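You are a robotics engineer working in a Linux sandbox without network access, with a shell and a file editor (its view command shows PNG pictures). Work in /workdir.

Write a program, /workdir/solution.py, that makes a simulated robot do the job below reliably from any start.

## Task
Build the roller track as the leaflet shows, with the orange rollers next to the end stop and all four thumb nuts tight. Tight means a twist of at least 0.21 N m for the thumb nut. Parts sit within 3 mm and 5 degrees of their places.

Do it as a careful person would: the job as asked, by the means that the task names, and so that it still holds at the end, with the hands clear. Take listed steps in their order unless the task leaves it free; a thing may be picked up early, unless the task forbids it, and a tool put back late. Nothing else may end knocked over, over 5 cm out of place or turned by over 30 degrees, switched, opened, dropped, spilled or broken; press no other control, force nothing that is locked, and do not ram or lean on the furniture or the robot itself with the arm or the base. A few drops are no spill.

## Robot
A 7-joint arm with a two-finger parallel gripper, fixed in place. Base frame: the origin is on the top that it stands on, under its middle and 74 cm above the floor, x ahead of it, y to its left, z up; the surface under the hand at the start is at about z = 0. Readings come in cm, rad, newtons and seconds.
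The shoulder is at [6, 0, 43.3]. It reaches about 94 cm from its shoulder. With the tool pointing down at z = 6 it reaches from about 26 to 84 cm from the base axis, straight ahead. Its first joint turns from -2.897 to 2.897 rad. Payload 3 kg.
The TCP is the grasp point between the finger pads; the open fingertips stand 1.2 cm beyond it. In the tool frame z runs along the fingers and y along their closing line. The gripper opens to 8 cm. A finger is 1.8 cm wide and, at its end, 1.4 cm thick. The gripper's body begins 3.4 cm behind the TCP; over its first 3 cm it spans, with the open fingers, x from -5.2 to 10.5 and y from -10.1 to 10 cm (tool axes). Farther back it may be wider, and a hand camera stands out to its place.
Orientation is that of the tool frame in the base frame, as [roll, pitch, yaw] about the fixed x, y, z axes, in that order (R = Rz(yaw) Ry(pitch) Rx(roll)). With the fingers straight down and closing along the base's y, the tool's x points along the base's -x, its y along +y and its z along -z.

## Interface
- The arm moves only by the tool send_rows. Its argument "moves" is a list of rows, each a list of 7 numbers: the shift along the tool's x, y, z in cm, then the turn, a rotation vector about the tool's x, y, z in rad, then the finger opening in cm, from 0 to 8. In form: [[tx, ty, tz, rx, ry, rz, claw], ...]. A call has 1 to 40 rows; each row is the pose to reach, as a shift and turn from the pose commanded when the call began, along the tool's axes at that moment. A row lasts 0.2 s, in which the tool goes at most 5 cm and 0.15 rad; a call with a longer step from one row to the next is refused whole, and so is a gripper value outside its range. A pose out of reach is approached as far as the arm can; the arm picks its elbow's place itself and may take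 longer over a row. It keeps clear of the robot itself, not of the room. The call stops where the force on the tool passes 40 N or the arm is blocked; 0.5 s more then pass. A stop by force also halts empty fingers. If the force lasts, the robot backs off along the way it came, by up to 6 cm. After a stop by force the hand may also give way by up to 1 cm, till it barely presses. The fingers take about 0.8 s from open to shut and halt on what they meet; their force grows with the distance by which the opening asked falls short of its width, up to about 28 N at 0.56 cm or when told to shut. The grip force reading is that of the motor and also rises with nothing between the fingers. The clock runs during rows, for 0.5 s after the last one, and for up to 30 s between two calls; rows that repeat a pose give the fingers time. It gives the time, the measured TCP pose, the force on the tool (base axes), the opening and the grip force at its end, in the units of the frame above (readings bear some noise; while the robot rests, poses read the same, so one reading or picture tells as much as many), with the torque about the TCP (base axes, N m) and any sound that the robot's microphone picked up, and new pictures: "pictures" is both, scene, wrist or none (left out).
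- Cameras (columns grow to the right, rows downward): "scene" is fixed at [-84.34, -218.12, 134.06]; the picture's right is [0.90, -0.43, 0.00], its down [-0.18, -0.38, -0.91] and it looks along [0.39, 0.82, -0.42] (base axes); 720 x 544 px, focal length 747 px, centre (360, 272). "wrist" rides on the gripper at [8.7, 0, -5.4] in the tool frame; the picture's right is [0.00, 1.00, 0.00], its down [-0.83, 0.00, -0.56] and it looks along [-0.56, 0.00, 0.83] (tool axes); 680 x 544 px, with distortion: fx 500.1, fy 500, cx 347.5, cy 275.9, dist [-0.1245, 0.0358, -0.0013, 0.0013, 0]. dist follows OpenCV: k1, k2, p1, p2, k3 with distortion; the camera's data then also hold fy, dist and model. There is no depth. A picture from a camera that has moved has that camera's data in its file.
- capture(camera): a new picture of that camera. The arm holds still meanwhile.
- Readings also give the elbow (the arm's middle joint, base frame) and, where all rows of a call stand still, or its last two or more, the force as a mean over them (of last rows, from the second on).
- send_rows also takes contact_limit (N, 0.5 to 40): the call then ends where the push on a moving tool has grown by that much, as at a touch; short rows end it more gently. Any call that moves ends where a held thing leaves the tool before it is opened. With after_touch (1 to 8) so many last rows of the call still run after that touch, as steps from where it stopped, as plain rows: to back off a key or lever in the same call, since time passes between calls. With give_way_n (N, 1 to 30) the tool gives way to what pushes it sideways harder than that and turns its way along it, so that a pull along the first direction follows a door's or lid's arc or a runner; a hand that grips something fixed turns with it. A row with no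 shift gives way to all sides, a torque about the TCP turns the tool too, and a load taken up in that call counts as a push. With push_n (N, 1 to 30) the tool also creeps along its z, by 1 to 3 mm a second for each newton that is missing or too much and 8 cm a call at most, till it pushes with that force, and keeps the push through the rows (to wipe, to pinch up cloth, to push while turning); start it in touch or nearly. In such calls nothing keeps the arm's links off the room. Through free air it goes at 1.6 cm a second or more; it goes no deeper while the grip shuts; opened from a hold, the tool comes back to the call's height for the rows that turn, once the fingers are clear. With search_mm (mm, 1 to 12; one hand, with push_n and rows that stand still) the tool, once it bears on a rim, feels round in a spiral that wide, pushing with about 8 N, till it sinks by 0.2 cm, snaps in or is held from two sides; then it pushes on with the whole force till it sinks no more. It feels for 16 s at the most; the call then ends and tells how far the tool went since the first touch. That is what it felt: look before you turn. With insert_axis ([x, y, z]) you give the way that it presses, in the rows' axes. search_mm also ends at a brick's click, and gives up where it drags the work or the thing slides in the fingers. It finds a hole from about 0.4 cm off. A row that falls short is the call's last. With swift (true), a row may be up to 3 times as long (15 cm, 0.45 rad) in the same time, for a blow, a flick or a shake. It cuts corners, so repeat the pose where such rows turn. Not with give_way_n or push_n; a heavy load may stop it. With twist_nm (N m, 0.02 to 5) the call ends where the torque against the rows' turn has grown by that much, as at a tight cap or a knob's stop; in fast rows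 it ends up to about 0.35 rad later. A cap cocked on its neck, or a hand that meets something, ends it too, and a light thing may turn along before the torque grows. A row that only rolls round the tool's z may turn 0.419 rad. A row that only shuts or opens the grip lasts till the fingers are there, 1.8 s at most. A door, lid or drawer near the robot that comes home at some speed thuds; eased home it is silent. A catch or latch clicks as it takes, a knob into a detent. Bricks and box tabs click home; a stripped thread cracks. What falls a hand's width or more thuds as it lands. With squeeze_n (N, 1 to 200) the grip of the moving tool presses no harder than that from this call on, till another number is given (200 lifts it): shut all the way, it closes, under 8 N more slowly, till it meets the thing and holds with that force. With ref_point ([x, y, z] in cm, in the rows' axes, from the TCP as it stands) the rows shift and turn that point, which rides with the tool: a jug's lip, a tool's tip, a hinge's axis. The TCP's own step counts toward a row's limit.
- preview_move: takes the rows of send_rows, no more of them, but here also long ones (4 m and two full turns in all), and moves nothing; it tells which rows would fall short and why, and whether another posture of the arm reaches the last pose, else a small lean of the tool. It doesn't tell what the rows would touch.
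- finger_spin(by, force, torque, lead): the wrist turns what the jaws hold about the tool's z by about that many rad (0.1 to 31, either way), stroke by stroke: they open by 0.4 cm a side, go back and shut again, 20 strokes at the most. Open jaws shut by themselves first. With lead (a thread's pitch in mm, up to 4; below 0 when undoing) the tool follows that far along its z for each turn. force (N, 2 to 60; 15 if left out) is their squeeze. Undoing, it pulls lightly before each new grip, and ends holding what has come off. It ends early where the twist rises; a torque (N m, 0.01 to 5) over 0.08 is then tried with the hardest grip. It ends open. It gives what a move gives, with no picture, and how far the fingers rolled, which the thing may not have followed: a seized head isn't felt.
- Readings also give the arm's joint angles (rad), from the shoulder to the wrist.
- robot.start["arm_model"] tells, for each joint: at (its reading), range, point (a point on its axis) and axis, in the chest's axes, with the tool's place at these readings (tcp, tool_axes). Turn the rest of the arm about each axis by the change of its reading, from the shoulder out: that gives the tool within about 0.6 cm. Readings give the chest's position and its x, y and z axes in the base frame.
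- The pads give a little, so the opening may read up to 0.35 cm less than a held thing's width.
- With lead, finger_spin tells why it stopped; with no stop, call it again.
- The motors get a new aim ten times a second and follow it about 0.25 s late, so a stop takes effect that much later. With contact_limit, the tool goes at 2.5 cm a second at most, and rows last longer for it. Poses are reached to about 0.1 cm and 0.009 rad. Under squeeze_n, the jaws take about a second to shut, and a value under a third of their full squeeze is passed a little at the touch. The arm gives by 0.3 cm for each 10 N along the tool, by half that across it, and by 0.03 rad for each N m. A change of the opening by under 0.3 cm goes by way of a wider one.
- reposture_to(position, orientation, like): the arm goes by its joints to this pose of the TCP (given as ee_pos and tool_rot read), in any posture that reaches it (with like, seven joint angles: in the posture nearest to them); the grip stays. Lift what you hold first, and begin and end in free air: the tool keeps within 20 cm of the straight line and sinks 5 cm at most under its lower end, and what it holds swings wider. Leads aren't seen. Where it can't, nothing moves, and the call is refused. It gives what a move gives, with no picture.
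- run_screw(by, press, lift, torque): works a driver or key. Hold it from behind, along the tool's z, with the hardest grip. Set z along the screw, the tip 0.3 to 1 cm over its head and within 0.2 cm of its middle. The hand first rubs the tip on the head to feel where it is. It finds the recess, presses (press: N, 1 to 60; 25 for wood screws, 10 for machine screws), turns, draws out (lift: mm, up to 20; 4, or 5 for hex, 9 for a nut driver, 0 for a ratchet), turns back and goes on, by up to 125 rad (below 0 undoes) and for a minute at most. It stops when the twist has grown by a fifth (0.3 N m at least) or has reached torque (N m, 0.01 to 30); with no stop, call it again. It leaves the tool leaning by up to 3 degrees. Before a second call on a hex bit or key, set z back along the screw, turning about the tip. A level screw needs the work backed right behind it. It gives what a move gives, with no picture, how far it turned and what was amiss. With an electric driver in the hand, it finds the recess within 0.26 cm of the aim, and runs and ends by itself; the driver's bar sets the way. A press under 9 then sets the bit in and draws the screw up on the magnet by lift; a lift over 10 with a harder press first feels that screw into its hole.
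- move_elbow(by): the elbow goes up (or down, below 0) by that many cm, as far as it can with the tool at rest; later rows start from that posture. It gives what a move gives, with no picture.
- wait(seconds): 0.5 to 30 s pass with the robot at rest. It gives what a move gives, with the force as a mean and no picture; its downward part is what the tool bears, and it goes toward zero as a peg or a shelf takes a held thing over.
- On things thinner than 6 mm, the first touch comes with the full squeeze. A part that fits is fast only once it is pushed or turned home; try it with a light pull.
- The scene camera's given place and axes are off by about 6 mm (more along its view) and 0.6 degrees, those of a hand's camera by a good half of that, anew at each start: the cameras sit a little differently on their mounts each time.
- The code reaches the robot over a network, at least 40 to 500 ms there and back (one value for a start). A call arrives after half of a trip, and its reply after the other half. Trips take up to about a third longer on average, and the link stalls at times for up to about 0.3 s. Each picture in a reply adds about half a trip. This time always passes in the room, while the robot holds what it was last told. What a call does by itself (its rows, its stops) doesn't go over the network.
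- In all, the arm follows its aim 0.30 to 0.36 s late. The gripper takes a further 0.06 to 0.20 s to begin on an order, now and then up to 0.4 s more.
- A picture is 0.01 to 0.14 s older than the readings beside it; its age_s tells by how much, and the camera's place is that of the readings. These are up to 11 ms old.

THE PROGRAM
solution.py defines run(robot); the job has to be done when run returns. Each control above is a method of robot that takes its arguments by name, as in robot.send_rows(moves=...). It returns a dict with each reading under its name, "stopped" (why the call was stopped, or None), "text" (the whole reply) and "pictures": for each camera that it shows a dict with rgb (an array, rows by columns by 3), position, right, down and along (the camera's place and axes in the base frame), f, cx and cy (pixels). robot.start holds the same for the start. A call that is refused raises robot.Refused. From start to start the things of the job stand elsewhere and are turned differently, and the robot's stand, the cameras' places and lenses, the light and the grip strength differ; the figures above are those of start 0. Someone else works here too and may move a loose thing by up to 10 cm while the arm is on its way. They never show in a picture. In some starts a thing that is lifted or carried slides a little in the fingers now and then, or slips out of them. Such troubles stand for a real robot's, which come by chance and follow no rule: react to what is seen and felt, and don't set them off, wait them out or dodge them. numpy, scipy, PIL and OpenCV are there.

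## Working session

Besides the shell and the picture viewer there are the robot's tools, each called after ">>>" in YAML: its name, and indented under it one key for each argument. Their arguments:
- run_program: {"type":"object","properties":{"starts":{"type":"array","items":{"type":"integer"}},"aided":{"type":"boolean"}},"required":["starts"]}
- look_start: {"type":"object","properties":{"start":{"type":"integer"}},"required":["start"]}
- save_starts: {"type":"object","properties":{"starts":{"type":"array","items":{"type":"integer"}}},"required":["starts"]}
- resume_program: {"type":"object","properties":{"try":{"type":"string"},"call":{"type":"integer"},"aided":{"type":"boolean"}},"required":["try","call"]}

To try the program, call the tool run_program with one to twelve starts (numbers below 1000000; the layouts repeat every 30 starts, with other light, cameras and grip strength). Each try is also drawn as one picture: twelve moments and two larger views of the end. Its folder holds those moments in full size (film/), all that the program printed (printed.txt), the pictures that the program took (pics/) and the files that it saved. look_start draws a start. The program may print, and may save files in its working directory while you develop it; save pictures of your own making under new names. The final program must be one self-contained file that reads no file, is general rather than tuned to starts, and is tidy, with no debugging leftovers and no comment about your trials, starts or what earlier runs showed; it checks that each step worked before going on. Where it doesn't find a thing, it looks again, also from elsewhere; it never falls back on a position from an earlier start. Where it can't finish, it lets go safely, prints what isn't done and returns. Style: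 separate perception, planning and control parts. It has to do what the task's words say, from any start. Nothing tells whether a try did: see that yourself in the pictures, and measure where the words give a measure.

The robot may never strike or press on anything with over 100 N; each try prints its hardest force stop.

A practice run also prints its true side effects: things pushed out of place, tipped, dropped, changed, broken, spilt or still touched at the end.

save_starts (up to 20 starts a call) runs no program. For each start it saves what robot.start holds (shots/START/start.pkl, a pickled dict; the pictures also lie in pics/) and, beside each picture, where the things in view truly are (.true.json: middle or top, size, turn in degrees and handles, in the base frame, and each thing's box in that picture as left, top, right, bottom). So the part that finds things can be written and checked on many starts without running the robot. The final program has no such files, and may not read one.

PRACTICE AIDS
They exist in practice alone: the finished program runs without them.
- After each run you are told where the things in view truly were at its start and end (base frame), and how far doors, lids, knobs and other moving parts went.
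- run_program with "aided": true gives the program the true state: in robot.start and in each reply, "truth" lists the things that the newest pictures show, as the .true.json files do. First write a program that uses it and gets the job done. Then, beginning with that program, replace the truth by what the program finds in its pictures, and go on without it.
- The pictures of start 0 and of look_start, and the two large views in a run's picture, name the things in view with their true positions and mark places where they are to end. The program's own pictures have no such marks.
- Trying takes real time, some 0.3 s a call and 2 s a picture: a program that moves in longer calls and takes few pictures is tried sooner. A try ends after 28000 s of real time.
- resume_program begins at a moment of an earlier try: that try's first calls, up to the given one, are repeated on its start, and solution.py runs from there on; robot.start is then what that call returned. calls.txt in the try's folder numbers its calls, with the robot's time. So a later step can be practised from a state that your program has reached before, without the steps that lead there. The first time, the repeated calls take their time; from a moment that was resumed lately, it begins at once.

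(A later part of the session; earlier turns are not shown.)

>>> run_program:
  starts: [33,93,123,153]

```text
start 33: the program ran to its end; ended at 200 s after 92 calls; force stops 1, the hardest at 40 N; side effects: none; picture: runs/013_start33/film.png
truly, at the start (base frame, cm): steel roller middle [40.5, 34.7, 2.4], turned -90.0 degrees; steel roller middle [40.5, 25.9, 2.4], turned -90.0 degrees; steel roller middle [40.5, 21.4, 2.4], turned -90.0 degrees; steel roller middle [40.5, 17.1, 2.4], turned -90.0 degrees; steel roller middle [40.5, -39.3, 2.4], turned -90.0 degrees; steel roller middle [40.5, -48.1, 2.4], turned -90.0 degrees; steel roller middle [40.5, -52.5, 2.4], turned -90.0 degrees; brake roller middle [40.5, 30.2, 2.4], turned -90.0 degrees; brake roller middle [40.5, -43.8, 2.4], turned -90.0 degrees; red end stop middle [25.5, -44.6, 4.4], turned 0.0 degrees; yellow guide bar middle [17.2, -16.0, 0.9], turned -82.0 degrees; yellow guide bar middle [28.0, -8.7, 0.9], turned 89.0 degrees; thumb nut middle [20.1, 16.9, 0.8], turned 79.0 degrees; thumb nut middle [28.0, 15.8, 0.8], turned 81.0 degrees; track leaflet middle [60.9, 1.2, 13.3], turned -90.0 degrees
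truly, at the end (base frame, cm): steel roller middle [40.5, 34.7, 2.4], turned -90.0 degrees; steel roller middle [40.5, 25.9, 2.4], turned -90.0 degrees; steel roller middle [40.5, 21.4, 2.4], turned -90.0 degrees; steel roller middle [40.5, 17.1, 2.4], turned -90.0 degrees; steel roller middle [40.5, -39.3, 2.4], turned -90.0 degrees; steel roller middle [40.5, -48.1, 2.4], turned -90.0 degrees; steel roller middle [40.5, -52.5, 2.4], turned -90.0 degrees; brake roller middle [40.5, 30.2, 2.4], turned -90.0 degrees; brake roller middle [40.5, -43.8, 2.4], turned -90.0 degrees; red end stop middle [25.5, -44.6, 4.4], turned 0.0 degrees; yellow guide bar middle [31.3, -10.6, 5.9], turned -90.0 degrees; yellow guide bar middle [28.0, -8.7, 0.9], turned 89.0 degrees; thumb nut middle [31.3, -26.7, 7.6], turned 103.0 degrees; thumb nut middle [20.1, 16.9, 0.8], turned 79.0 degrees; thumb nut middle [28.0, 15.8, 0.8], turned 81.0 degrees; track leaflet middle [60.9, 1.2, 13.3], turned -90.0 degrees
oke 162.0 [31.19, -26.68, 8.56] -0.054 [1.6, -3.6, 0.3] [0.09, 0.02, 0.0] 2.53 25.6 ['stops so far: 1, the hardest at 40 N']
  total 36.94 [-0.536, 0.483, -0.07, 2.639, 0.983, 0.033, 1.614]
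stroke 173.7 [31.44, -26.67, 8.53] -2.885 [1.2, 2.0, 1.2] [0.03, 0.16, -0.14] 2.54 26.1 ['stops so far: 1, the hardest at 40 N', 'stopped in row 6: the torque grew by the amount asked; the commanded pose is now the measured one']
  total 38.29 [-0.909, 0.468, -0.023, 2.698, -0.529, -0.031, -0.656]
slow 175.4 [31.44, -26.68, 8.53] -2.955 [0.1, 1.4, 1.0] [0.08, 0.13, 0.14] 2.55 25.6 ['stops so far: 1, the hardest at 40 N']
slow 176.9 [31.45, -26.69, 8.53] -3.044 [0.2, 2.7, 1.0] [0.17, 0.1, 0.22] 2.56 25.9 ['stops so far: 1, the hardest at 40 N']
slow 178.4 [31.45, -26.69, 8.53] -3.135 [-3.1, -2.8, 3.8] [0.25, -0.08, 0.29] 2.56 26.0 ['stops so far: 1, the hardest at 40 N']
slow 179.9 [31.46, -26.71, 8.52] 3.065 [-2.0, -0.4, 6.1] [0.22, -0.13, 0.33] 2.56 26.3 ['stops so far: 1, the hardest at 40 N']
slow 181.4 [31.47, -26.72, 8.52] 2.978 [1.1, -4.0, 0.5] [-0.19, 0.1, 0.39] 2.58 26.0 ['stops so far: 1, the hardest at 40 N']
slow 182.9 [31.47, -26.74, 8.51] 2.882 [1.4, -1.8, 0.3] [-0.14, 0.09, 0.33] 2.65 25.4 ['stops so far: 1, the hardest at 40 N']
slow 184.6 [31.44, -26.75, 8.5] 2.793 [0.8, 0.9, -0.7] [-0.14, 0.05, 0.25] 2.68 25.9 ['stops so far: 1, the hardest at 40 N']
slow 186.1 [31.41, -26.75, 8.51] 2.697 [-1.0, 1.0, 1.4] [0.15, -0.11, 0.19] 2.7 25.9 ['stops so far: 1, the hardest at 40 N']
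slow 187.6 [31.46, -26.79, 8.51] 2.611 [-1.4, -4.5, 1.2] [0.07, -0.09, 0.16] 2.71 26.2 ['stops so far: 1, the hardest at 40 N']
slow 189.1 [31.4, -26.76, 8.51] 2.517 [-0.5, -3.8, 0.2] [-0.04, 0.04, 0.16] 2.74 26.0 ['stops so far: 1, the hardest at 40 N']
slow 190.6 [31.38, -26.76, 8.52] 2.424 [-0.9, -5.5, 0.3] [-0.19, 0.14, 0.02] 2.68 26.1 ['stops so far: 1, the hardest at 40 N']
slow 192.1 [31.38, -26.77, 8.51] 2.328 [-3.1, -3.7, 1.3] [0.06, 0.0, -0.03] 2.64 25.7 ['stops so far: 1, the hardest at 40 N']
slow 193.6 [31.38, -26.79, 8.51] 2.241 [0.3, -1.2, -0.1] [0.08, -0.14, -0.03] 2.53 25.7 ['stops so far: 1, the hardest at 40 N']
slow 195.1 [31.4, -26.82, 8.54] 2.168 [-3.1, -4.4, 0.9] [-0.09, 0.04, 0.49] 2.53 26.2 ['stops so far: 1, the hardest at 40 N']
grip [31.4, -26.82, 8.53] [-0.01, 0.19, 0.01] [0.01, 0.0, -0.04] 3.67 0.0 None
 [ 31.4  -26.82  16.53] e [ 0.07  0.16 -0.05] r0.009 F [0.5, 0.2, -0.3] T [0.01, 0.03, 0.03] g 3.67 0.2 t 199.8 ['stops so far: 1, the hardest at 40 N']

start 93: the program ran to its end; ended at 192 s after 89 calls; force stops 0; side effects: none; picture: runs/013_start93/film.png
truly, at the start (base frame, cm): steel roller middle [40.5, 34.7, 2.4], turned -90.0 degrees; steel roller middle [40.5, 25.9, 2.4], turned -90.0 degrees; steel roller middle [40.5, 21.3, 2.4], turned -90.0 degrees; steel roller middle [40.5, 17.1, 2.4], turned -90.0 degrees; steel roller middle [40.5, -39.3, 2.4], turned -90.0 degrees; steel roller middle [40.5, -48.1, 2.4], turned -90.0 degrees; steel roller middle [40.5, -52.5, 2.4], turned -90.0 degrees; brake roller middle [40.5, 30.1, 2.4], turned -90.0 degrees; brake roller middle [40.5, -43.9, 2.4], turned -90.0 degrees; red end stop middle [25.5, -44.6, 4.4], turned 0.0 degrees; yellow guide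 bar middle [17.2, -16.0, 0.9], turned -82.0 degrees; yellow guide bar middle [28.0, -8.7, 0.9], turned 89.0 degrees; thumb nut middle [20.1, 16.8, 0.8], turned 79.0 degrees; thumb nut middle [28.0, 15.8, 0.8], turned 81.0 degrees; track leaflet middle [60.9, 1.2, 13.3], turned -90.0 degrees
truly, at the end (base frame, cm): steel roller middle [40.5, 34.7, 2.4], turned -90.0 degrees; steel roller middle [40.5, 25.9, 2.4], turned -90.0 degrees; steel roller middle [40.5, 21.3, 2.4], turned -90.0 degrees; steel roller middle [40.5, 17.1, 2.4], turned -90.0 degrees; steel roller middle [40.5, -39.3, 2.4], turned -90.0 degrees; steel roller middle [40.5, -48.1, 2.4], turned -90.0 degrees; steel roller middle [40.5, -52.5, 2.4], turned -90.0 degrees; brake roller middle [40.5, 30.1, 2.4], turned -90.0 degrees; brake roller middle [40.5, -43.9, 2.4], turned -90.0 degrees; red end stop middle [25.5, -44.6, 4.4], turned 0.0 degrees; yellow guide bar middle [31.2, -10.7, 5.9], turned -90.0 degrees; yellow guide bar middle [28.0, -8.7, 0.9], turned 89.0 degrees; thumb nut middle [31.3, -26.7, 7.6], turned -109.0 degrees; thumb nut middle [20.1, 16.8, 0.8], turned 79.0 degrees; thumb nut middle [28.0, 15.8, 0.8], turned 81.0 degrees; track leaflet middle [60.9, 1.2, 13.3], turned -90.0 degrees
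53] -0.105 [4.8, -0.5, -0.8] [-0.13, -0.05, 0.01] 2.53 41.8 []
  total 36.9 [-0.48, 0.492, -0.113, 2.621, 1.079, 0.063, 1.588]
stroke 168.2 [31.29, -26.7, 8.45] 0.052 [0.6, -1.8, -0.2] [0.08, 0.13, -0.11] 2.54 41.9 ['stopped in row 15: the torque grew by the amount asked; the commanded pose is now the measured one']
  total 41.54 [-0.487, 0.494, -0.106, 2.621, 1.072, 0.056, 1.438]
slow 169.6 [31.3, -26.7, 8.44] -0.019 [0.1, 0.2, 0.2] [0.35, 0.0, 0.16] 2.51 41.6 []
slow 171.1 [31.3, -26.7, 8.44] -0.105 [-0.8, -0.5, 1.4] [0.53, -0.07, 0.13] 2.51 42.0 []
slow 172.5 [31.31, -26.7, 8.44] -0.197 [-0.6, 1.1, 0.8] [-0.03, 0.1, 0.37] 2.51 42.2 []
slow 173.9 [31.31, -26.7, 8.44] -0.279 [0.0, 0.3, -0.8] [-0.11, 0.23, 0.39] 2.51 41.8 []
slow 175.4 [31.31, -26.7, 8.44] -0.372 [0.4, -0.3, 0.0] [-0.33, 0.26, 0.46] 2.55 42.2 []
slow 176.8 [31.32, -26.7, 8.44] -0.462 [-0.8, 0.9, 0.5] [0.45, -0.3, 0.39] 2.55 42.4 []
slow 178.2 [31.32, -26.71, 8.44] -0.547 [-0.9, 0.7, 0.4] [-0.27, 0.21, 0.65] 2.55 42.2 []
slow 179.7 [31.32, -26.7, 8.44] -0.637 [-0.9, 1.0, 0.3] [-0.1, -0.02, 0.74] 2.56 42.1 []
slow 181.1 [31.32, -26.71, 8.44] -0.719 [0.0, -0.7, 0.4] [-0.12, 0.2, 0.72] 2.57 42.7 []
slow 182.5 [31.27, -26.66, 8.44] -0.819 [-1.5, 0.6, -0.6] [0.16, -0.23, 0.42] 2.62 42.1 []
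slow 183.9 [31.27, -26.66, 8.44] -0.84 [1.6, 3.6, -0.9] [-0.07, 0.23, 0.45] 2.61 41.8 ['out of reach, approached as far as the arm can: row 3 (row 3: joint 7 at its end (1 is at the shoulder); short by 0.2 cm and 0.07 rad)']
slow 185.4 [31.27, -26.67, 8.45] -0.86 [3.3, 6.5, 0.3] [-0.18, 0.37, 0.37] 2.61 42.2 ['out of reach, approached as far as the arm can: row 3 (row 3: joint 7 at its end (1 is at the shoulder); short by 0.1 cm and 0.07 rad)']
slow 186.8 [31.28, -26.67, 8.45] -0.883 [2.7, 5.9, 1.0] [-0.19, 0.38, 0.42] 2.61 42.0 ['out of reach, approached as far as the arm can: row 3 (row 3: joint 7 at its end (1 is at the shoulder); short by 0.1 cm and 0.07 rad)']
slow 188.4 [31.28, -26.68, 8.45] -0.911 [6.2, 6.7, 3.3] [-0.21, 0.3, 0.57] 2.64 41.5 ['out of reach, approached as far as the arm can: row 3 (row 3: joint 7 at its end (1 is at the shoulder); short by 0.1 cm and 0.052 rad)']
grip [31.28, -26.67, 8.45] [0.14, 0.02, 0.03] [0.03, -0.02, 0.0] 3.65 0.1 None
 [ 31.28 -26.67  16.45] e [-0.06 -0.01 -7.93] r0.023 F [-0.2, -0.1, 0.4] T [0.0, 0.01, -0.02] g 3.65 0.1 t 192.3 ['out of reach, approached as far as the arm can: row 1 (row 1: joint 7 at its end (1 is at the shoulder); short by 3.9 cm and 0.0 rad)']

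start 123: the program ran to its end; ended at 199 s after 90 calls; force stops 0; side effects: none; picture: runs/013_start123/film.png
truly, at the start (base frame, cm): steel roller middle [40.5, 34.7, 2.4], turned -90.0 degrees; steel roller middle [40.5, 25.9, 2.4], turned -90.0 degrees; steel roller middle [40.5, 21.4, 2.4], turned -90.0 degrees; steel roller middle [40.5, 17.1, 2.4], turned -90.0 degrees; steel roller middle [40.5, -39.3, 2.4], turned -90.0 degrees; steel roller middle [40.5, -48.1, 2.4], turned -90.0 degrees; steel roller middle [40.5, -52.5, 2.4], turned -90.0 degrees; brake roller middle [40.5, 30.2, 2.4], turned -90.0 degrees; brake roller middle [40.5, -43.8, 2.4], turned -90.0 degrees; red end stop middle [25.5, -44.6, 4.4], turned 0.0 degrees; yellow guide bar middle [17.2, -16.0, 0.9], turned -82.0 degrees; yellow guide bar middle [28.0, -8.7, 0.9], turned 89.0 degrees; thumb nut middle [20.1, 16.9, 0.8], turned 79.0 degrees; thumb nut middle [17.2, 11.3, 0.8], turned 65.0 degrees; thumb nut middle [28.0, 15.8, 0.8], turned 81.0 degrees; track leaflet middle [60.9, 1.2, 13.3], turned -90.0 degrees
truly, at the end (base frame, cm): steel roller middle [40.5, 34.7, 2.4], turned -90.0 degrees; steel roller middle [40.5, 25.9, 2.4], turned -90.0 degrees; steel roller middle [40.5, 21.4, 2.4], turned -90.0 degrees; steel roller middle [40.5, 17.1, 2.4], turned -90.0 degrees; steel roller middle [40.5, -39.3, 2.4], turned -90.0 degrees; steel roller middle [40.5, -48.1, 2.4], turned -90.0 degrees; steel roller middle [40.5, -52.5, 2.4], turned -90.0 degrees; brake roller middle [40.5, 30.2, 2.4], turned -90.0 degrees; brake roller middle [40.5, -43.8, 2.4], turned -90.0 degrees; red end stop middle [25.5, -44.6, 4.4], turned 0.0 degrees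; yellow guide bar middle [31.2, -10.6, 5.9], turned -90.0 degrees; yellow guide bar middle [28.0, -8.7, 0.9], turned 89.0 degrees; thumb nut middle [31.3, -26.7, 7.6], turned 78.0 degrees; thumb nut middle [20.1, 16.9, 0.8], turned 79.0 degrees; thumb nut middle [17.2, 11.3, 0.8], turned 65.0 degrees; thumb nut middle [28.0, 15.8, 0.8], turned 81.0 degrees
 0.997, 0.058, 1.534]
stroke 104.0 [31.27, -26.68, 8.91] -0.044 [4.6, -3.4, 0.9] [0.01, -0.07, 0.01] 2.54 41.8 []
  total 17.72 [-0.463, 0.478, -0.133, 2.634, 1.033, 0.066, 1.574]
stroke 118.5 [31.33, -26.69, 8.71] -0.066 [0.0, 0.2, 0.5] [-0.03, -0.03, -0.05] 2.53 41.8 []
  total 22.51 [-0.468, 0.483, -0.127, 2.627, 1.051, 0.068, 1.578]
stroke 133.3 [31.27, -26.67, 8.68] -0.092 [0.0, -2.1, 2.2] [0.0, 0.02, 0.02] 2.55 41.7 []
  total 27.31 [-0.475, 0.485, -0.12, 2.627, 1.066, 0.066, 1.588]
stroke 146.9 [31.29, -26.69, 8.62] -0.11 [4.1, -0.8, 3.4] [-0.06, 0.01, 0.01] 2.54 42.1 []
  total 32.12 [-0.473, 0.489, -0.119, 2.625, 1.07, 0.063, 1.602]
stroke 160.9 [31.3, -26.69, 8.55] -0.105 [2.9, -6.1, 1.1] [0.1, 0.02, -0.04] 2.6 41.7 []
  total 36.93 [-0.473, 0.49, -0.12, 2.623, 1.063, 0.065, 1.606]
stroke 173.1 [31.21, -26.71, 8.49] -2.827 [-4.8, 0.6, -0.6] [-0.09, -0.25, 0.0] 2.55 41.7 ['stopped in row 6: the torque grew by the amount asked; the commanded pose is now the measured one']
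  total 38.17 [-0.904, 0.466, -0.019, 2.704, -0.469, -0.024, -0.766]
slow 174.6 [31.21, -26.71, 8.49] -2.899 [-4.3, 1.0, 1.1] [-0.12, 0.02, 0.12] 2.51 42.0 []
slow 176.2 [31.21, -26.7, 8.49] -2.992 [-4.2, 1.2, 0.4] [0.0, 0.26, 0.17] 2.51 41.9 []
slow 177.7 [31.21, -26.69, 8.49] -3.077 [-6.1, -2.4, 0.0] [-0.33, -0.12, 0.19] 2.51 42.1 []
slow 179.2 [31.21, -26.68, 8.48] 3.117 [-4.5, 0.8, -0.6] [-0.24, 0.24, 0.23] 2.51 42.0 []
slow 180.8 [31.22, -26.67, 8.48] 3.03 [-4.1, -1.1, 4.0] [0.35, -0.24, 0.28] 2.55 41.8 []
slow 182.4 [31.22, -26.66, 8.48] 2.943 [-2.4, 5.9, 2.6] [-0.04, 0.31, 0.31] 2.55 42.5 []
slow 184.0 [31.23, -26.66, 8.48] 2.857 [-1.7, 1.4, -0.7] [-0.46, 0.4, 0.29] 2.55 42.4 []
slow 185.5 [31.24, -26.66, 8.48] 2.768 [0.4, 4.0, 2.0] [-0.09, 0.28, 0.48] 2.56 42.4 []
slow 187.0 [31.25, -26.66, 8.48] 2.683 [-0.6, 0.9, 2.4] [0.31, -0.37, 0.53] 2.56 41.2 []
slow 188.6 [31.26, -26.66, 8.48] 2.592 [1.4, 0.7, 0.3] [-0.25, 0.34, 0.52] 2.54 42.5 []
slow 190.1 [31.28, -26.67, 8.48] 2.505 [1.6, 3.3, -0.6] [0.01, 0.15, 0.67] 2.56 41.7 []
slow 191.8 [31.29, -26.68, 8.47] 2.417 [2.0, 2.4, 0.2] [0.17, -0.18, 0.65] 2.62 42.2 []
slow 193.3 [31.3, -26.67, 8.49] 2.323 [2.5, 0.0, 0.0] [0.06, -0.15, 0.59] 2.68 41.6 []
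slow 194.8 [31.3, -26.68, 8.49] 2.23 [2.4, 1.6, 0.0] [0.06, -0.05, 0.56] 2.71 41.9 []
grip [31.3, -26.68, 8.49] [0.13, -0.07, -0.01] [-0.02, -0.01, 0.02] 3.61 0.1 None
 [ 31.3  -26.68  16.49] e [-0.06 -0.12 -0.16] r0.009 F [0.1, 0.3, -0.1] T [0.02, 0.03, -0.03] g 3.61 0.0 t 198.9

start 153: the program ran to its end; ended at 147 s after 74 calls; force stops 0; side effects: none; picture: runs/013_start153/film.png
truly, at the start (base frame, cm): steel roller middle [40.5, 34.7, 2.4], turned -90.0 degrees; steel roller middle [40.5, 25.9, 2.4], turned -90.0 degrees; steel roller middle [40.5, 21.4, 2.4], turned -90.0 degrees; steel roller middle [40.5, 17.1, 2.4], turned -90.0 degrees; steel roller middle [40.5, -39.3, 2.4], turned -90.0 degrees; steel roller middle [40.5, -48.1, 2.4], turned -90.0 degrees; steel roller middle [40.5, -52.5, 2.4], turned -90.0 degrees; brake roller middle [40.5, 30.2, 2.4], turned -90.0 degrees; brake roller middle [40.5, -43.8, 2.4], turned -90.0 degrees; red end stop middle [25.5, -44.6, 4.4], turned 0.0 degrees; yellow guide bar middle [17.2, -16.0, 0.9], turned -82.0 degrees; yellow guide bar middle [28.0, -8.7, 0.9], turned 89.0 degrees; thumb nut middle [20.1, 16.9, 0.8], turned 79.0 degrees; thumb nut middle [17.2, 11.3, 0.8], turned 65.0 degrees; thumb nut middle [28.0, 15.8, 0.8], turned 81.0 degrees; track leaflet middle [60.9, 1.2, 13.3], turned -90.0 degrees
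truly, at the end (base frame, cm): steel roller middle [40.5, 34.7, 2.4], turned -90.0 degrees; steel roller middle [40.5, 25.9, 2.4], turned -90.0 degrees; steel roller middle [40.5, 21.4, 2.4], turned -90.0 degrees; steel roller middle [40.5, 17.1, 2.4], turned -90.0 degrees; steel roller middle [40.5, -39.3, 2.4], turned -90.0 degrees; steel roller middle [40.5, -48.1, 2.4], turned -90.0 degrees; steel roller middle [40.5, -52.5, 2.4], turned -90.0 degrees; brake roller middle [40.5, 30.2, 2.4], turned -90.0 degrees; brake roller middle [40.5, -43.8, 2.4], turned -90.0 degrees; red end stop middle [25.5, -44.6, 4.4], turned 0.0 degrees; yellow guide bar middle [31.3, -10.5, 5.9], turned -90.0 degrees; yellow guide bar middle [28.0, -8.7, 0.9], turned 89.0 degrees; thumb nut middle [31.3, -26.7, 7.8], turned 46.0 degrees; thumb nut middle [20.1, 16.9, 0.8], turned 79.0 degrees; thumb nut middle [17.2, 11.3, 0.8], turned 65.0 degrees; thumb nut middle [28.0, 15.8, 0.8], turned 81.0 degrees
n 60.6 [31.31, -26.67, 9.0] 1.061 [0.7, 0.6, 0.7] [0.03, 0.0, 0.03] 2.55 30.2 []
bottom 7.37
open 62.2 [31.3, -26.67, 9.0] 1.063 [0.26, 0.05, 0.34] [0.01, 0.01, -0.04] 3.69 0.0 []
stroke 73.1 [31.23, -26.71, 9.04] 0.231 [1.0, -7.6, -0.7] [0.3, 0.06, 0.04] 2.5 30.0 []
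  total 8.11 [-0.513, 0.466, -0.094, 2.651, 0.962, 0.044, 1.354]
stroke 86.0 [31.3, -26.7, 9.01] -0.017 [2.1, -5.9, 0.3] [-0.03, -0.02, 0.03] 2.56 30.2 []
  total 12.92 [-0.445, 0.475, -0.148, 2.632, 1.065, 0.08, 1.518]
stroke 99.1 [31.23, -26.67, 8.82] -0.087 [0.7, -3.8, -0.2] [0.04, 0.04, 0.01] 2.52 30.2 []
  total 17.72 [-0.426, 0.485, -0.161, 2.623, 1.103, 0.08, 1.559]
stroke 112.1 [31.22, -26.66, 8.77] -0.136 [-2.8, -0.8, 0.3] [0.04, 0.03, -0.05] 2.54 29.9 []
  total 22.53 [-0.398, 0.492, -0.182, 2.618, 1.133, 0.089, 1.588]
stroke 123.8 [31.32, -26.78, 8.67] 1.66 [-0.9, 0.7, -0.1] [0.03, -0.02, -0.12] 2.57 29.9 ['stopped in row 10: the torque grew by the amount asked; the commanded pose is now the measured one']
  total 25.52 [-0.733, 0.463, 0.03, 2.705, 0.485, -0.033, 0.291]
slow 125.2 [31.31, -26.78, 8.67] 1.578 [-0.2, -0.3, -0.2] [-0.03, 0.0, 0.11] 2.57 29.7 []
slow 126.5 [31.31, -26.78, 8.67] 1.487 [-1.7, -4.1, 0.5] [0.01, -0.02, 0.1] 2.57 29.9 []
slow 127.9 [31.3, -26.78, 8.66] 1.398 [-1.5, -4.2, -0.5] [-0.17, 0.12, -0.01] 2.57 30.3 []
slow 129.4 [31.29, -26.77, 8.66] 1.306 [1.1, 2.3, 0.3] [-0.13, 0.14, 0.04] 2.57 30.5 []
slow 130.8 [31.29, -26.77, 8.66] 1.217 [-2.4, 0.7, -0.1] [-0.13, 0.03, 0.0] 2.57 29.8 []
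slow 132.2 [31.29, -26.77, 8.66] 1.129 [-1.9, 5.7, 1.9] [0.12, -0.08, 0.03] 2.57 30.0 []
slow 133.6 [31.28, -26.77, 8.66] 1.035 [0.8, 1.1, -0.6] [0.0, -0.16, 0.0] 2.57 29.9 []
slow 135.0 [31.27, -26.77, 8.66] 0.948 [-1.7, -1.4, 1.0] [0.19, 0.0, 0.03] 2.57 29.8 []
slow 136.3 [31.27, -26.76, 8.65] 0.857 [-1.2, 0.3, 4.5] [0.15, -0.07, 0.02] 2.57 30.4 []
slow 137.7 [31.27, -26.76, 8.65] 0.77 [-5.3, -2.4, 2.7] [0.12, -0.12, -0.02] 2.57 30.3 []
slow 139.1 [31.27, -26.73, 8.62] 0.677 [-0.5, 0.6, 1.8] [0.12, 0.24, 0.04] 2.57 30.4 []
slow 140.5 [31.27, -26.72, 8.62] 0.587 [-4.9, 1.2, 1.3] [0.11, 0.06, 0.04] 2.57 30.3 []
slow 141.8 [31.27, -26.72, 8.62] 0.499 [-3.5, 2.9, 1.3] [0.0, 0.04, 0.04] 2.57 30.3 []
slow 143.2 [31.27, -26.71, 8.61] 0.405 [-2.7, 2.4, 1.3] [-0.02, -0.03, 0.04] 2.57 30.2 []
grip [31.27, -26.71, 8.61] [0.01, -0.02, -0.03] [-0.02, 0.01, -0.01] 3.63 0.1 None
 [ 31.27 -26.71  16.61] e [-0.13 -0.25 -0.25] r0.004 F [-0.4, 0.0, -0.8] T [0.0, -0.04, 0.01] g 3.63 0.1 t 146.9
```

```bash
cd /workdir; for s in 33 93 123 153; do echo == $s; cut -c1-260 runs/013_start$s/printed.txt | grep -v -E "^(slow|stroke|  total)" ; done; cut -c1-200 runs/013_start93/printed.txt | grep -E "^(slow|stroke|  total)" 
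```

```text
== 33
bar down [ 31.25 -20.58   6.4 ] e [-0.02  0.04  0.41] r0.005 F [1.6, 0.1, -1.6] T [-0.12, 0.09, 0.02] g 2.19 25.9 t 25.6 ['stops so far: 1, the hardest at 40 N', "stopped in row 19: the force on the tool changed by as much as was asked; the commanded pose now 
h 1.5 err [0.02 0.2  9.8 ]
search 63.8 [31.28, -26.76, 8.8] -1.929 [0.78, 0.06, 7.15] [0.0, 0.0, -0.03] 2.54 25.6 ['the tool went since the first touch: [0.0, -0.37, -0.45]', 'stops so far: 1, the hardest at 40 N', 'stopped in row 5: it sank and bears again, or is held from two sides; t
bottom 7.300000000000001
turn 67.4 [31.34, -26.61, 8.78] 1.051 [3.7, 4.8, 4.3] [0.02, -0.04, -0.03] 2.54 26.0 ['stops so far: 1, the hardest at 40 N']
bottom 7.279999999999999
open 69.5 [31.35, -26.61, 8.77] 1.047 [0.24, -0.05, -0.02] [-0.01, -0.03, 0.01] 3.55 0.1 ['stops so far: 1, the hardest at 40 N']
grip [31.4, -26.82, 8.53] [-0.01, 0.19, 0.01] [0.01, 0.0, -0.04] 3.67 0.0 None
 [ 31.4  -26.82  16.53] e [ 0.07  0.16 -0.05] r0.009 F [0.5, 0.2, -0.3] T [0.01, 0.03, 0.03] g 3.67 0.2 t 199.8 ['stops so far: 1, the hardest at 40 N']
== 93
bar down [ 31.25 -20.5    6.4 ] e [ 0.02 -0.07  0.27] r0.004 F [0.0, -0.5, -1.1] T [-0.1, 0.06, -0.05] g 2.16 41.7 t 23.8 ["stopped in row 20: the force on the tool changed by as much as was asked; the commanded pose now lies on the row's line, as far along as
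h 1.4 err [0.05 0.27 9.51]
search 59.6 [31.23, -26.65, 8.79] -1.92 [-0.84, -0.05, 7.5] [-0.04, 0.01, 0.01] 2.52 41.6 ['the tool went since the first touch: [-0.03, -0.2, -0.38]', 'stopped in row 5: it sank and bears again, or is held from two sides; the commanded pose is now the measure
bottom 7.389999999999999
turn 63.0 [31.23, -26.69, 8.82] 1.059 [2.8, -4.0, 2.5] [-0.07, 0.0, -0.04] 2.52 41.9 []
bottom 7.42
open 65.3 [31.22, -26.7, 8.82] 1.054 [-0.08, -0.14, -0.03] [0.0, 0.01, 0.0] 3.63 0.0 []
grip [31.28, -26.67, 8.45] [0.14, 0.02, 0.03] [0.03, -0.02, 0.0] 3.65 0.1 None
 [ 31.28 -26.67  16.45] e [-0.06 -0.01 -7.93] r0.023 F [-0.2, -0.1, 0.4] T [0.0, 0.01, -0.02] g 3.65 0.1 t 192.3 ['out of reach, approached as far as the arm can: row 1 (row 1: joint 7 at its end (1 is at the shoulder); short by 3.9 cm and 0.0 rad)']
== 123
bar down [ 31.25 -20.7    6.4 ] e [-0.03 -0.05  0.26] r0.003 F [-0.6, -1.7, -0.5] T [-0.1, -0.06, 0.0] g 2.2 42.2 t 23.5 
h 1.47 err [0.09 0.2  9.71]
search 58.9 [31.27, -26.78, 8.88] -1.92 [-0.02, 0.51, 7.19] [0.0, 0.04, -0.09] 2.58 41.9 ['the tool went since the first touch: [-0.05, -0.35, -0.35]', 'stopped in row 5: it sank and bears again, or is held from two sides; the commanded pose is now the measure
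bottom 7.410000000000001
turn 62.6 [31.34, -26.61, 8.83] 1.063 [4.6, 5.9, -0.4] [-0.02, 0.06, -0.01] 2.53 42.5 []
bottom 7.36
open 64.6 [31.34, -26.6, 8.83] 1.061 [0.16, 0.27, 0.06] [0.02, 0.02, 0.01] 3.68 0.1 []
grip [31.3, -26.68, 8.49] [0.13, -0.07, -0.01] [-0.02, -0.01, 0.02] 3.61 0.1 None
 [ 31.3  -26.68  16.49] e [-0.06 -0.12 -0.16] r0.009 F [0.1, 0.3, -0.1] T [0.02, 0.03, -0.03] g 3.61 0.0 t 198.9 
== 153
bar down [ 31.25 -20.47   6.4 ] e [-0.04  0.05  0.68] r0.005 F [-1.0, -0.1, 1.2] T [-0.32, 0.03, 0.01] g 2.18 30.1 t 23.7 ["stopped in row 18: the force on the tool changed by as much as was asked; the commanded pose now lies on the row's line, as far along as
h 1.63 err [-0.16  0.33  9.77]
search 57.4 [31.3, -26.68, 9.07] -1.923 [-0.18, -0.38, 7.44] [0.01, 0.0, 0.02] 2.55 30.0 ['the tool went since the first touch: [0.19, -0.45, -0.36]', 'stopped in row 5: it sank and bears again, or is held from two sides; the commanded pose is now the measured
bottom 7.44
turn 60.6 [31.31, -26.67, 9.0] 1.061 [0.7, 0.6, 0.7] [0.03, 0.0, 0.03] 2.55 30.2 []
bottom 7.37
open 62.2 [31.3, -26.67, 9.0] 1.063 [0.26, 0.05, 0.34] [0.01, 0.01, -0.04] 3.69 0.0 []
grip [31.27, -26.71, 8.61] [0.01, -0.02, -0.03] [-0.02, 0.01, -0.01] 3.63 0.1 None
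 [ 31.27 -26.71  16.61] e [-0.13 -0.25 -0.25] r0.004 F [-0.4, 0.0, -0.8] T [0.0, -0.04, 0.01] g 3.63 0.1 t 146.9 
stroke 76.8 [31.18, -26.73, 9.02] 0.238 [-1.8, -3.5, 0.2] [0.03, 0.07, 0.02] 2.53 42.4 []
  total 8.1 [-0.529, 0.464, -0.087, 2.651, 0.944, 0.049, 1.356]
stroke 89.8 [31.28, -26.7, 8.87] -0.016 [3.1, -3.0, 0.1] [-0.02, -0.03, 0.03] 2.54 41.6 []
  total 12.9 [-0.506, 0.475, -0.094, 2.639, 1.021, 0.049, 1.546]
stroke 102.8 [31.23, -26.72, 8.8] -0.063 [1.2, -0.2, -0.2] [0.05, -0.01, 0.01] 2.53 42.1 []
  total 17.7 [-0.496, 0.478, -0.105, 2.637, 1.012, 0.056, 1.602]
stroke 115.7 [31.21, -26.69, 8.74] -0.063 [-1.6, -3.2, -0.5] [-0.01, 0.01, 0.01] 2.55 42.4 []
  total 22.5 [-0.468, 0.485, -0.124, 2.63, 1.058, 0.059, 1.571]
stroke 128.8 [31.26, -26.71, 8.68] -0.091 [0.1, 1.4, -0.1] [-0.18, -0.16, 0.04] 2.54 41.9 []
  total 27.3 [-0.476, 0.485, -0.117, 2.627, 1.065, 0.061, 1.588]
stroke 141.5 [31.24, -26.68, 8.59] -0.105 [0.0, -3.3, -0.2] [0.03, -0.03, 0.02] 2.54 41.9 []
  total 32.1 [-0.466, 0.49, -0.127, 2.623, 1.07, 0.066, 1.599]
stroke 154.6 [31.28, -26.69, 8.53] -0.105 [4.8, -0.5, -0.8] [-0.13, -0.05, 0.01] 2.53 41.8 []
  total 36.9 [-0.48, 0.492, -0.113, 2.621, 1.079, 0.063, 1.588]
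stroke 168.2 [31.29, -26.7, 8.45] 0.052 [0.6, -1.8, -0.2] [0.08, 0.13, -0.11] 2.54 41.9 ['stopped in row 15: the torque grew by the amount asked; the commanded pose is now the measured one']
  total 41.54 [-0.487, 0.494, -0.106, 2.621, 1.072, 0.056, 1.438]
slow 169.6 [31.3, -26.7, 8.44] -0.019 [0.1, 0.2, 0.2] [0.35, 0.0, 0.16] 2.51 41.6 []
slow 171.1 [31.3, -26.7, 8.44] -0.105 [-0.8, -0.5, 1.4] [0.53, -0.07, 0.13] 2.51 42.0 []
slow 172.5 [31.31, -26.7, 8.44] -0.197 [-0.6, 1.1, 0.8] [-0.03, 0.1, 0.37] 2.51 42.2 []
slow 173.9 [31.31, -26.7, 8.44] -0.279 [0.0, 0.3, -0.8] [-0.11, 0.23, 0.39] 2.51 41.8 []
slow 175.4 [31.31, -26.7, 8.44] -0.372 [0.4, -0.3, 0.0] [-0.33, 0.26, 0.46] 2.55 42.2 []
slow 176.8 [31.32, -26.7, 8.44] -0.462 [-0.8, 0.9, 0.5] [0.45, -0.3, 0.39] 2.55 42.4 []
slow 178.2 [31.32, -26.71, 8.44] -0.547 [-0.9, 0.7, 0.4] [-0.27, 0.21, 0.65] 2.55 42.2 []
slow 179.7 [31.32, -26.7, 8.44] -0.637 [-0.9, 1.0, 0.3] [-0.1, -0.02, 0.74] 2.56 42.1 []
slow 181.1 [31.32, -26.71, 8.44] -0.719 [0.0, -0.7, 0.4] [-0.12, 0.2, 0.72] 2.57 42.7 []
slow 182.5 [31.27, -26.66, 8.44] -0.819 [-1.5, 0.6, -0.6] [0.16, -0.23, 0.42] 2.62 42.1 []
slow 183.9 [31.27, -26.66, 8.44] -0.84 [1.6, 3.6, -0.9] [-0.07, 0.23, 0.45] 2.61 41.8 ['out of reach, approached as far as the arm can: row 3 (row 3: joint 7 at its end (1 is at the shoulder); short b
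slow 185.4 [31.27, -26.67, 8.45] -0.86 [3.3, 6.5, 0.3] [-0.18, 0.37, 0.37] 2.61 42.2 ['out of reach, approached as far as the arm can: row 3 (row 3: joint 7 at its end (1 is at the shoulder); short by
slow 186.8 [31.28, -26.67, 8.45] -0.883 [2.7, 5.9, 1.0] [-0.19, 0.38, 0.42] 2.61 42.0 ['out of reach, approached as far as the arm can: row 3 (row 3: joint 7 at its end (1 is at the shoulder); short b
slow 188.4 [31.28, -26.68, 8.45] -0.911 [6.2, 6.7, 3.3] [-0.21, 0.3, 0.57] 2.64 41.5 ['out of reach, approached as far as the arm can: row 3 (row 3: joint 7 at its end (1 is at the shoulder); short by
```

```bash
cd /workdir; ls; ls dev runs; cat dev/lib0.py dev/kin.py dev/lib1.py dev/lib2.py dev/cam.py
```

```text
dev
pics
runs
shots
solution.py
start0
dev:
cam.py
kin.py
lib0.py
lib1.py
lib2.py
meas.py
mont.py

runs:
003_start3
004_start3
005_start3
006_start13
007_start3
008_start3
009_start3
010_start3
011_start33
011_start63
011_start93
012_start63
013_start123
013_start153
013_start33
013_start93
import numpy as np, cv2, pickle
from scipy.spatial.transform import Rotation as Rot
def down(yaw):
    """tool down; tool x points along base direction yaw"""
    c,s=np.cos(yaw),np.sin(yaw)
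    return np.array([[c,s,0],[s,-c,0],[0,0,-1.0]])
def tilt(R,axis,a): return R@Rot.from_rotvec(np.array(axis,float)*a).as_matrix()
class Arm:
    def __init__(s,robot):
        s.r=robot; s.take(robot.start); s.gap=8.0; s.n=0; s.log=[]
    def take(s,o):
        s.o=o; s.p=np.array(o['ee_pos'],float); s.R=Rot.from_euler('xyz',o['tool_rot']).as_matrix(); return o
    def rows(s,p,R,gap,step=4.0,turn=0.12):
        d=s.R.T@(np.array(p,float)-s.p); w=Rot.from_matrix(s.R.T@R).as_rotvec()
        n=int(max(1,np.ceil(np.linalg.norm(d)/step),np.ceil(np.linalg.norm(w)/turn)))
        return [[*map(float,d*k/n),*map(float,w*k/n),float(gap)] for k in range(1,n+1)]
    def go(s,p,R=None,gap=None,step=4.0,turn=0.12,hold=1,**kw):
        R=s.R if R is None else R
        if gap is not None: s.gap=gap
        rows=s.rows(p,R,s.gap,step,turn); rows+= [rows[-1]]*hold
        o=s.take(s.r.send_rows(moves=rows[:40],**kw))
        print('go',np.round(p,2),'->',o['ee_pos'],'rerr %.3f'%np.linalg.norm(Rot.from_matrix(s.R.T@R).as_rotvec()),o['stopped'],'F',o['force'],'gap',o['finger_gap'],'q',o['joint angles'],'t',o['t'])
        return o
    def shot(s,cam='wrist'):
        o=s.r.capture(camera=cam)
        pic=dict(o['pictures'][cam]); pic['p']=s.p.copy(); pic['R']=s.R.copy(); pic['truth']=o.get('truth')
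        s.log.append(pic); return pic
    def save(s): pickle.dump(s.log,open('log.pkl','wb'))
import numpy as np
from scipy.spatial.transform import Rotation as Rot
def rotv(w):
    t=np.linalg.norm(w)
    if t<1e-12: return np.eye(3)
    k=w/t; K=np.array([[0,-k[2],k[1]],[k[2],0,-k[0]],[-k[1],k[0],0]])
    return np.eye(3)+np.sin(t)*K+(1-np.cos(t))*K@K
class Kin:
    def __init__(s,start):
        m=start['arm_model']; c=np.array(start['chest position']); A=np.array(start['chest axes']).T
        s.q0=np.array(m['at']); s.lim=np.array(m['range'])
        s.P=np.array(m['point'])@A.T+c; s.A=np.array(m['axis'])@A.T; s.A/=np.linalg.norm(s.A,axis=1)[:,None]
        s.t=A@np.array(m['tcp'])+c; s.R=A@np.array(m['tool_axes']).T
    def fk(s,q):
        R=np.eye(3); t=np.zeros(3); P=[];A=[]
        for i in range(7):
            P.append(R@s.P[i]+t); A.append(R@s.A[i])
            r=rotv(s.A[i]*(q[i]-s.q0[i]))
            t=t+R@(s.P[i]-r@s.P[i]); R=R@r
        return R@s.t+t,R@s.R,np.array(P),np.array(A)
    def ik(s,p,R,q,pref=None,it=60):
        q=np.array(q,float)
        for k in range(it):
            t,Rc,P,A=s.fk(q)
            e=np.r_[(p-t)/30,Rot.from_matrix(R@Rc.T).as_rotvec()]
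            J=np.vstack([np.cross(A,t-P).T/30,A.T])
            Ji=J.T@np.linalg.inv(J@J.T+1e-4*np.eye(6))
            d=Ji@e
            if pref is not None and k<it-10: d+= (np.eye(7)-Ji@J)@((pref-q)*np.array([0,0,1,0,0.0,0,0]))*0.5
            n=np.abs(d).max()
            if n>0.3: d*=0.3/n
            q=np.clip(q+d,s.lim[:,0],s.lim[:,1])
        t,Rc,P,A=s.fk(q)
        return q,np.linalg.norm(p-t),np.linalg.norm(Rot.from_matrix(R@Rc.T).as_rotvec())
class Arm2(Arm):
    def __init__(s,robot):
        super().__init__(robot); s.K=Kin(robot.start) if 'arm_model' in robot.start else None
    def jump(s,p,R,seed=None):
        p=np.array(p,float)
        if seed is None: seed=[np.arctan2(p[1],p[0]-6),0,0,2.3,0,0.8,-0.8]
        best=None
        for q7 in (0,-2.5):
            sd=np.array(seed,float); sd[6]=q7
            q,e,r=s.K.ik(p,R,sd,np.zeros(7))
            if best is None or e+r*30<best[1]-0.01: best=(q,e+r*30)
        q,e=best
        try:
            o=s.take(s.r.reposture_to(position=p.tolist(),orientation=Rot.from_matrix(R).as_euler('xyz').tolist(),like=q.tolist()))
            print('jump',np.round(p,2),np.round(q,2),'%.2f'%e,'->',o['ee_pos'],o['stopped'],'q',o['joint angles'],'t',o['t'])
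        except s.r.Refused as ex: print('refused',p,q,e,ex)
    def view(s,target,dist,yaw,lean=0.0):
        R=tilt(down(yaw),[0,1,0],0.598-lean)
        al=R@np.array([-0.5631,0,0.8263])
        c=np.array(target)-al*dist
        s.jump(c-R@np.array([8.7,0,-5.4]),R); return s.shot()
class Arm3(Arm2):
    def go(s,p,R=None,gap=None,step=4.0,turn=0.12,hold=1,tag='',**kw):
        R=s.R if R is None else R
        if gap is not None: s.gap=gap
        rows=s.rows(p,R,s.gap,step,turn); rows+= [rows[-1]]*hold
        o=s.take(s.r.send_rows(moves=rows[:40],**kw))
        extra=[l for l in o['text'].split('\n') if l.split(':')[0] not in('t','ee_pos','tool_rot','force','torque','finger_gap','finger_force','joint angles','elbow','chest position','chest axes','mean force',"joints allow a turn about the tool's z of")]
        print(tag,np.round(p,2),'e',np.round(s.p-p,2),'r%.3f'%np.linalg.norm(Rot.from_matrix(s.R.T@R).as_rotvec()),'F',o.get('mean force',o['force']),'T',o['torque'],'g',o['finger_gap'],o['finger_force'],'t',o['t'],extra or '')
        return o
    def fine(s,p,R,tag='fine',n=3):
        for k in range(n):
            s.go(p,R,tag=tag)
            if np.linalg.norm((s.p-p)[:2])<0.06: break
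    def grip(s,gap,n=5,**kw):
        s.gap=gap
        o=s.take(s.r.send_rows(moves=[[0,0,0,0,0,0,gap]]*n,**kw)); print('grip',o['ee_pos'],o.get('mean force'),o['torque'],o['finger_gap'],o['finger_force'],o['stopped']); return o
import numpy as np, cv2
from scipy.spatial.transform import Rotation as Rot
class Cam:
    def __init__(s,pic,corr=None):
        s.pic=pic; s.rgb=pic['rgb']; s.c=np.array(pic['position'],float)
        M=np.array([pic['right'],pic['down'],pic['along']],float).T
        u,_,v=np.linalg.svd(M); s.M=u@v
        s.f=np.array([pic['f'],pic.get('fy',pic['f'])]); s.pp=np.array([pic['cx'],pic['cy']]); s.d=np.array(pic.get('dist',np.zeros(5)),float)
        if corr is not None:
            s.c=s.c+s.M@corr[:3]; s.M=s.M@Rot.from_rotvec(corr[3:6]).as_matrix()
            if len(corr)>6: s.f=s.f*(1+corr[6]); s.pp=s.pp+corr[7:9]; s.d=s.d+np.r_[corr[9],0,0,0,0]
    def proj(s,X):
        v=(np.asarray(X,float)-s.c)@s.M; x=v[...,0]/v[...,2]; y=v[...,1]/v[...,2]
        k1,k2,p1,p2,k3=s.d; r=x*x+y*y; g=1+r*(k1+r*(k2+r*k3))
        return np.stack([x*g+2*p1*x*y+p2*(r+2*x*x),y*g+p1*(r+2*y*y)+2*p2*x*y],-1)*s.f+s.pp
    def ray(s,uv):
        uv=np.asarray(uv,float); K=np.array([[s.f[0],0,s.pp[0]],[0,s.f[1],s.pp[1]],[0,0,1]])
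        n=cv2.undistortPointsIter(uv.reshape(-1,1,2),K,s.d,None,None,(3,30,1e-9)).reshape(uv.shape)
        return np.concatenate([n,np.ones(n.shape[:-1]+(1,))],-1)@s.M.T
    def onz(s,uv,z):
        r=s.ray(uv); return s.c+r*((z-s.c[2])/r[...,2])[...,None]
    def ortho(s,o,ex,ey,w,h,res):
        g=np.array(o,float)+np.arange(0,w,res)[None,:,None]*np.array(ex,float)+np.arange(0,h,res)[:,None,None]*np.array(ey,float)
        uv=s.proj(g).astype(np.float32)
        return cv2.remap(s.rgb,uv[...,0],uv[...,1],cv2.INTER_CUBIC)
```

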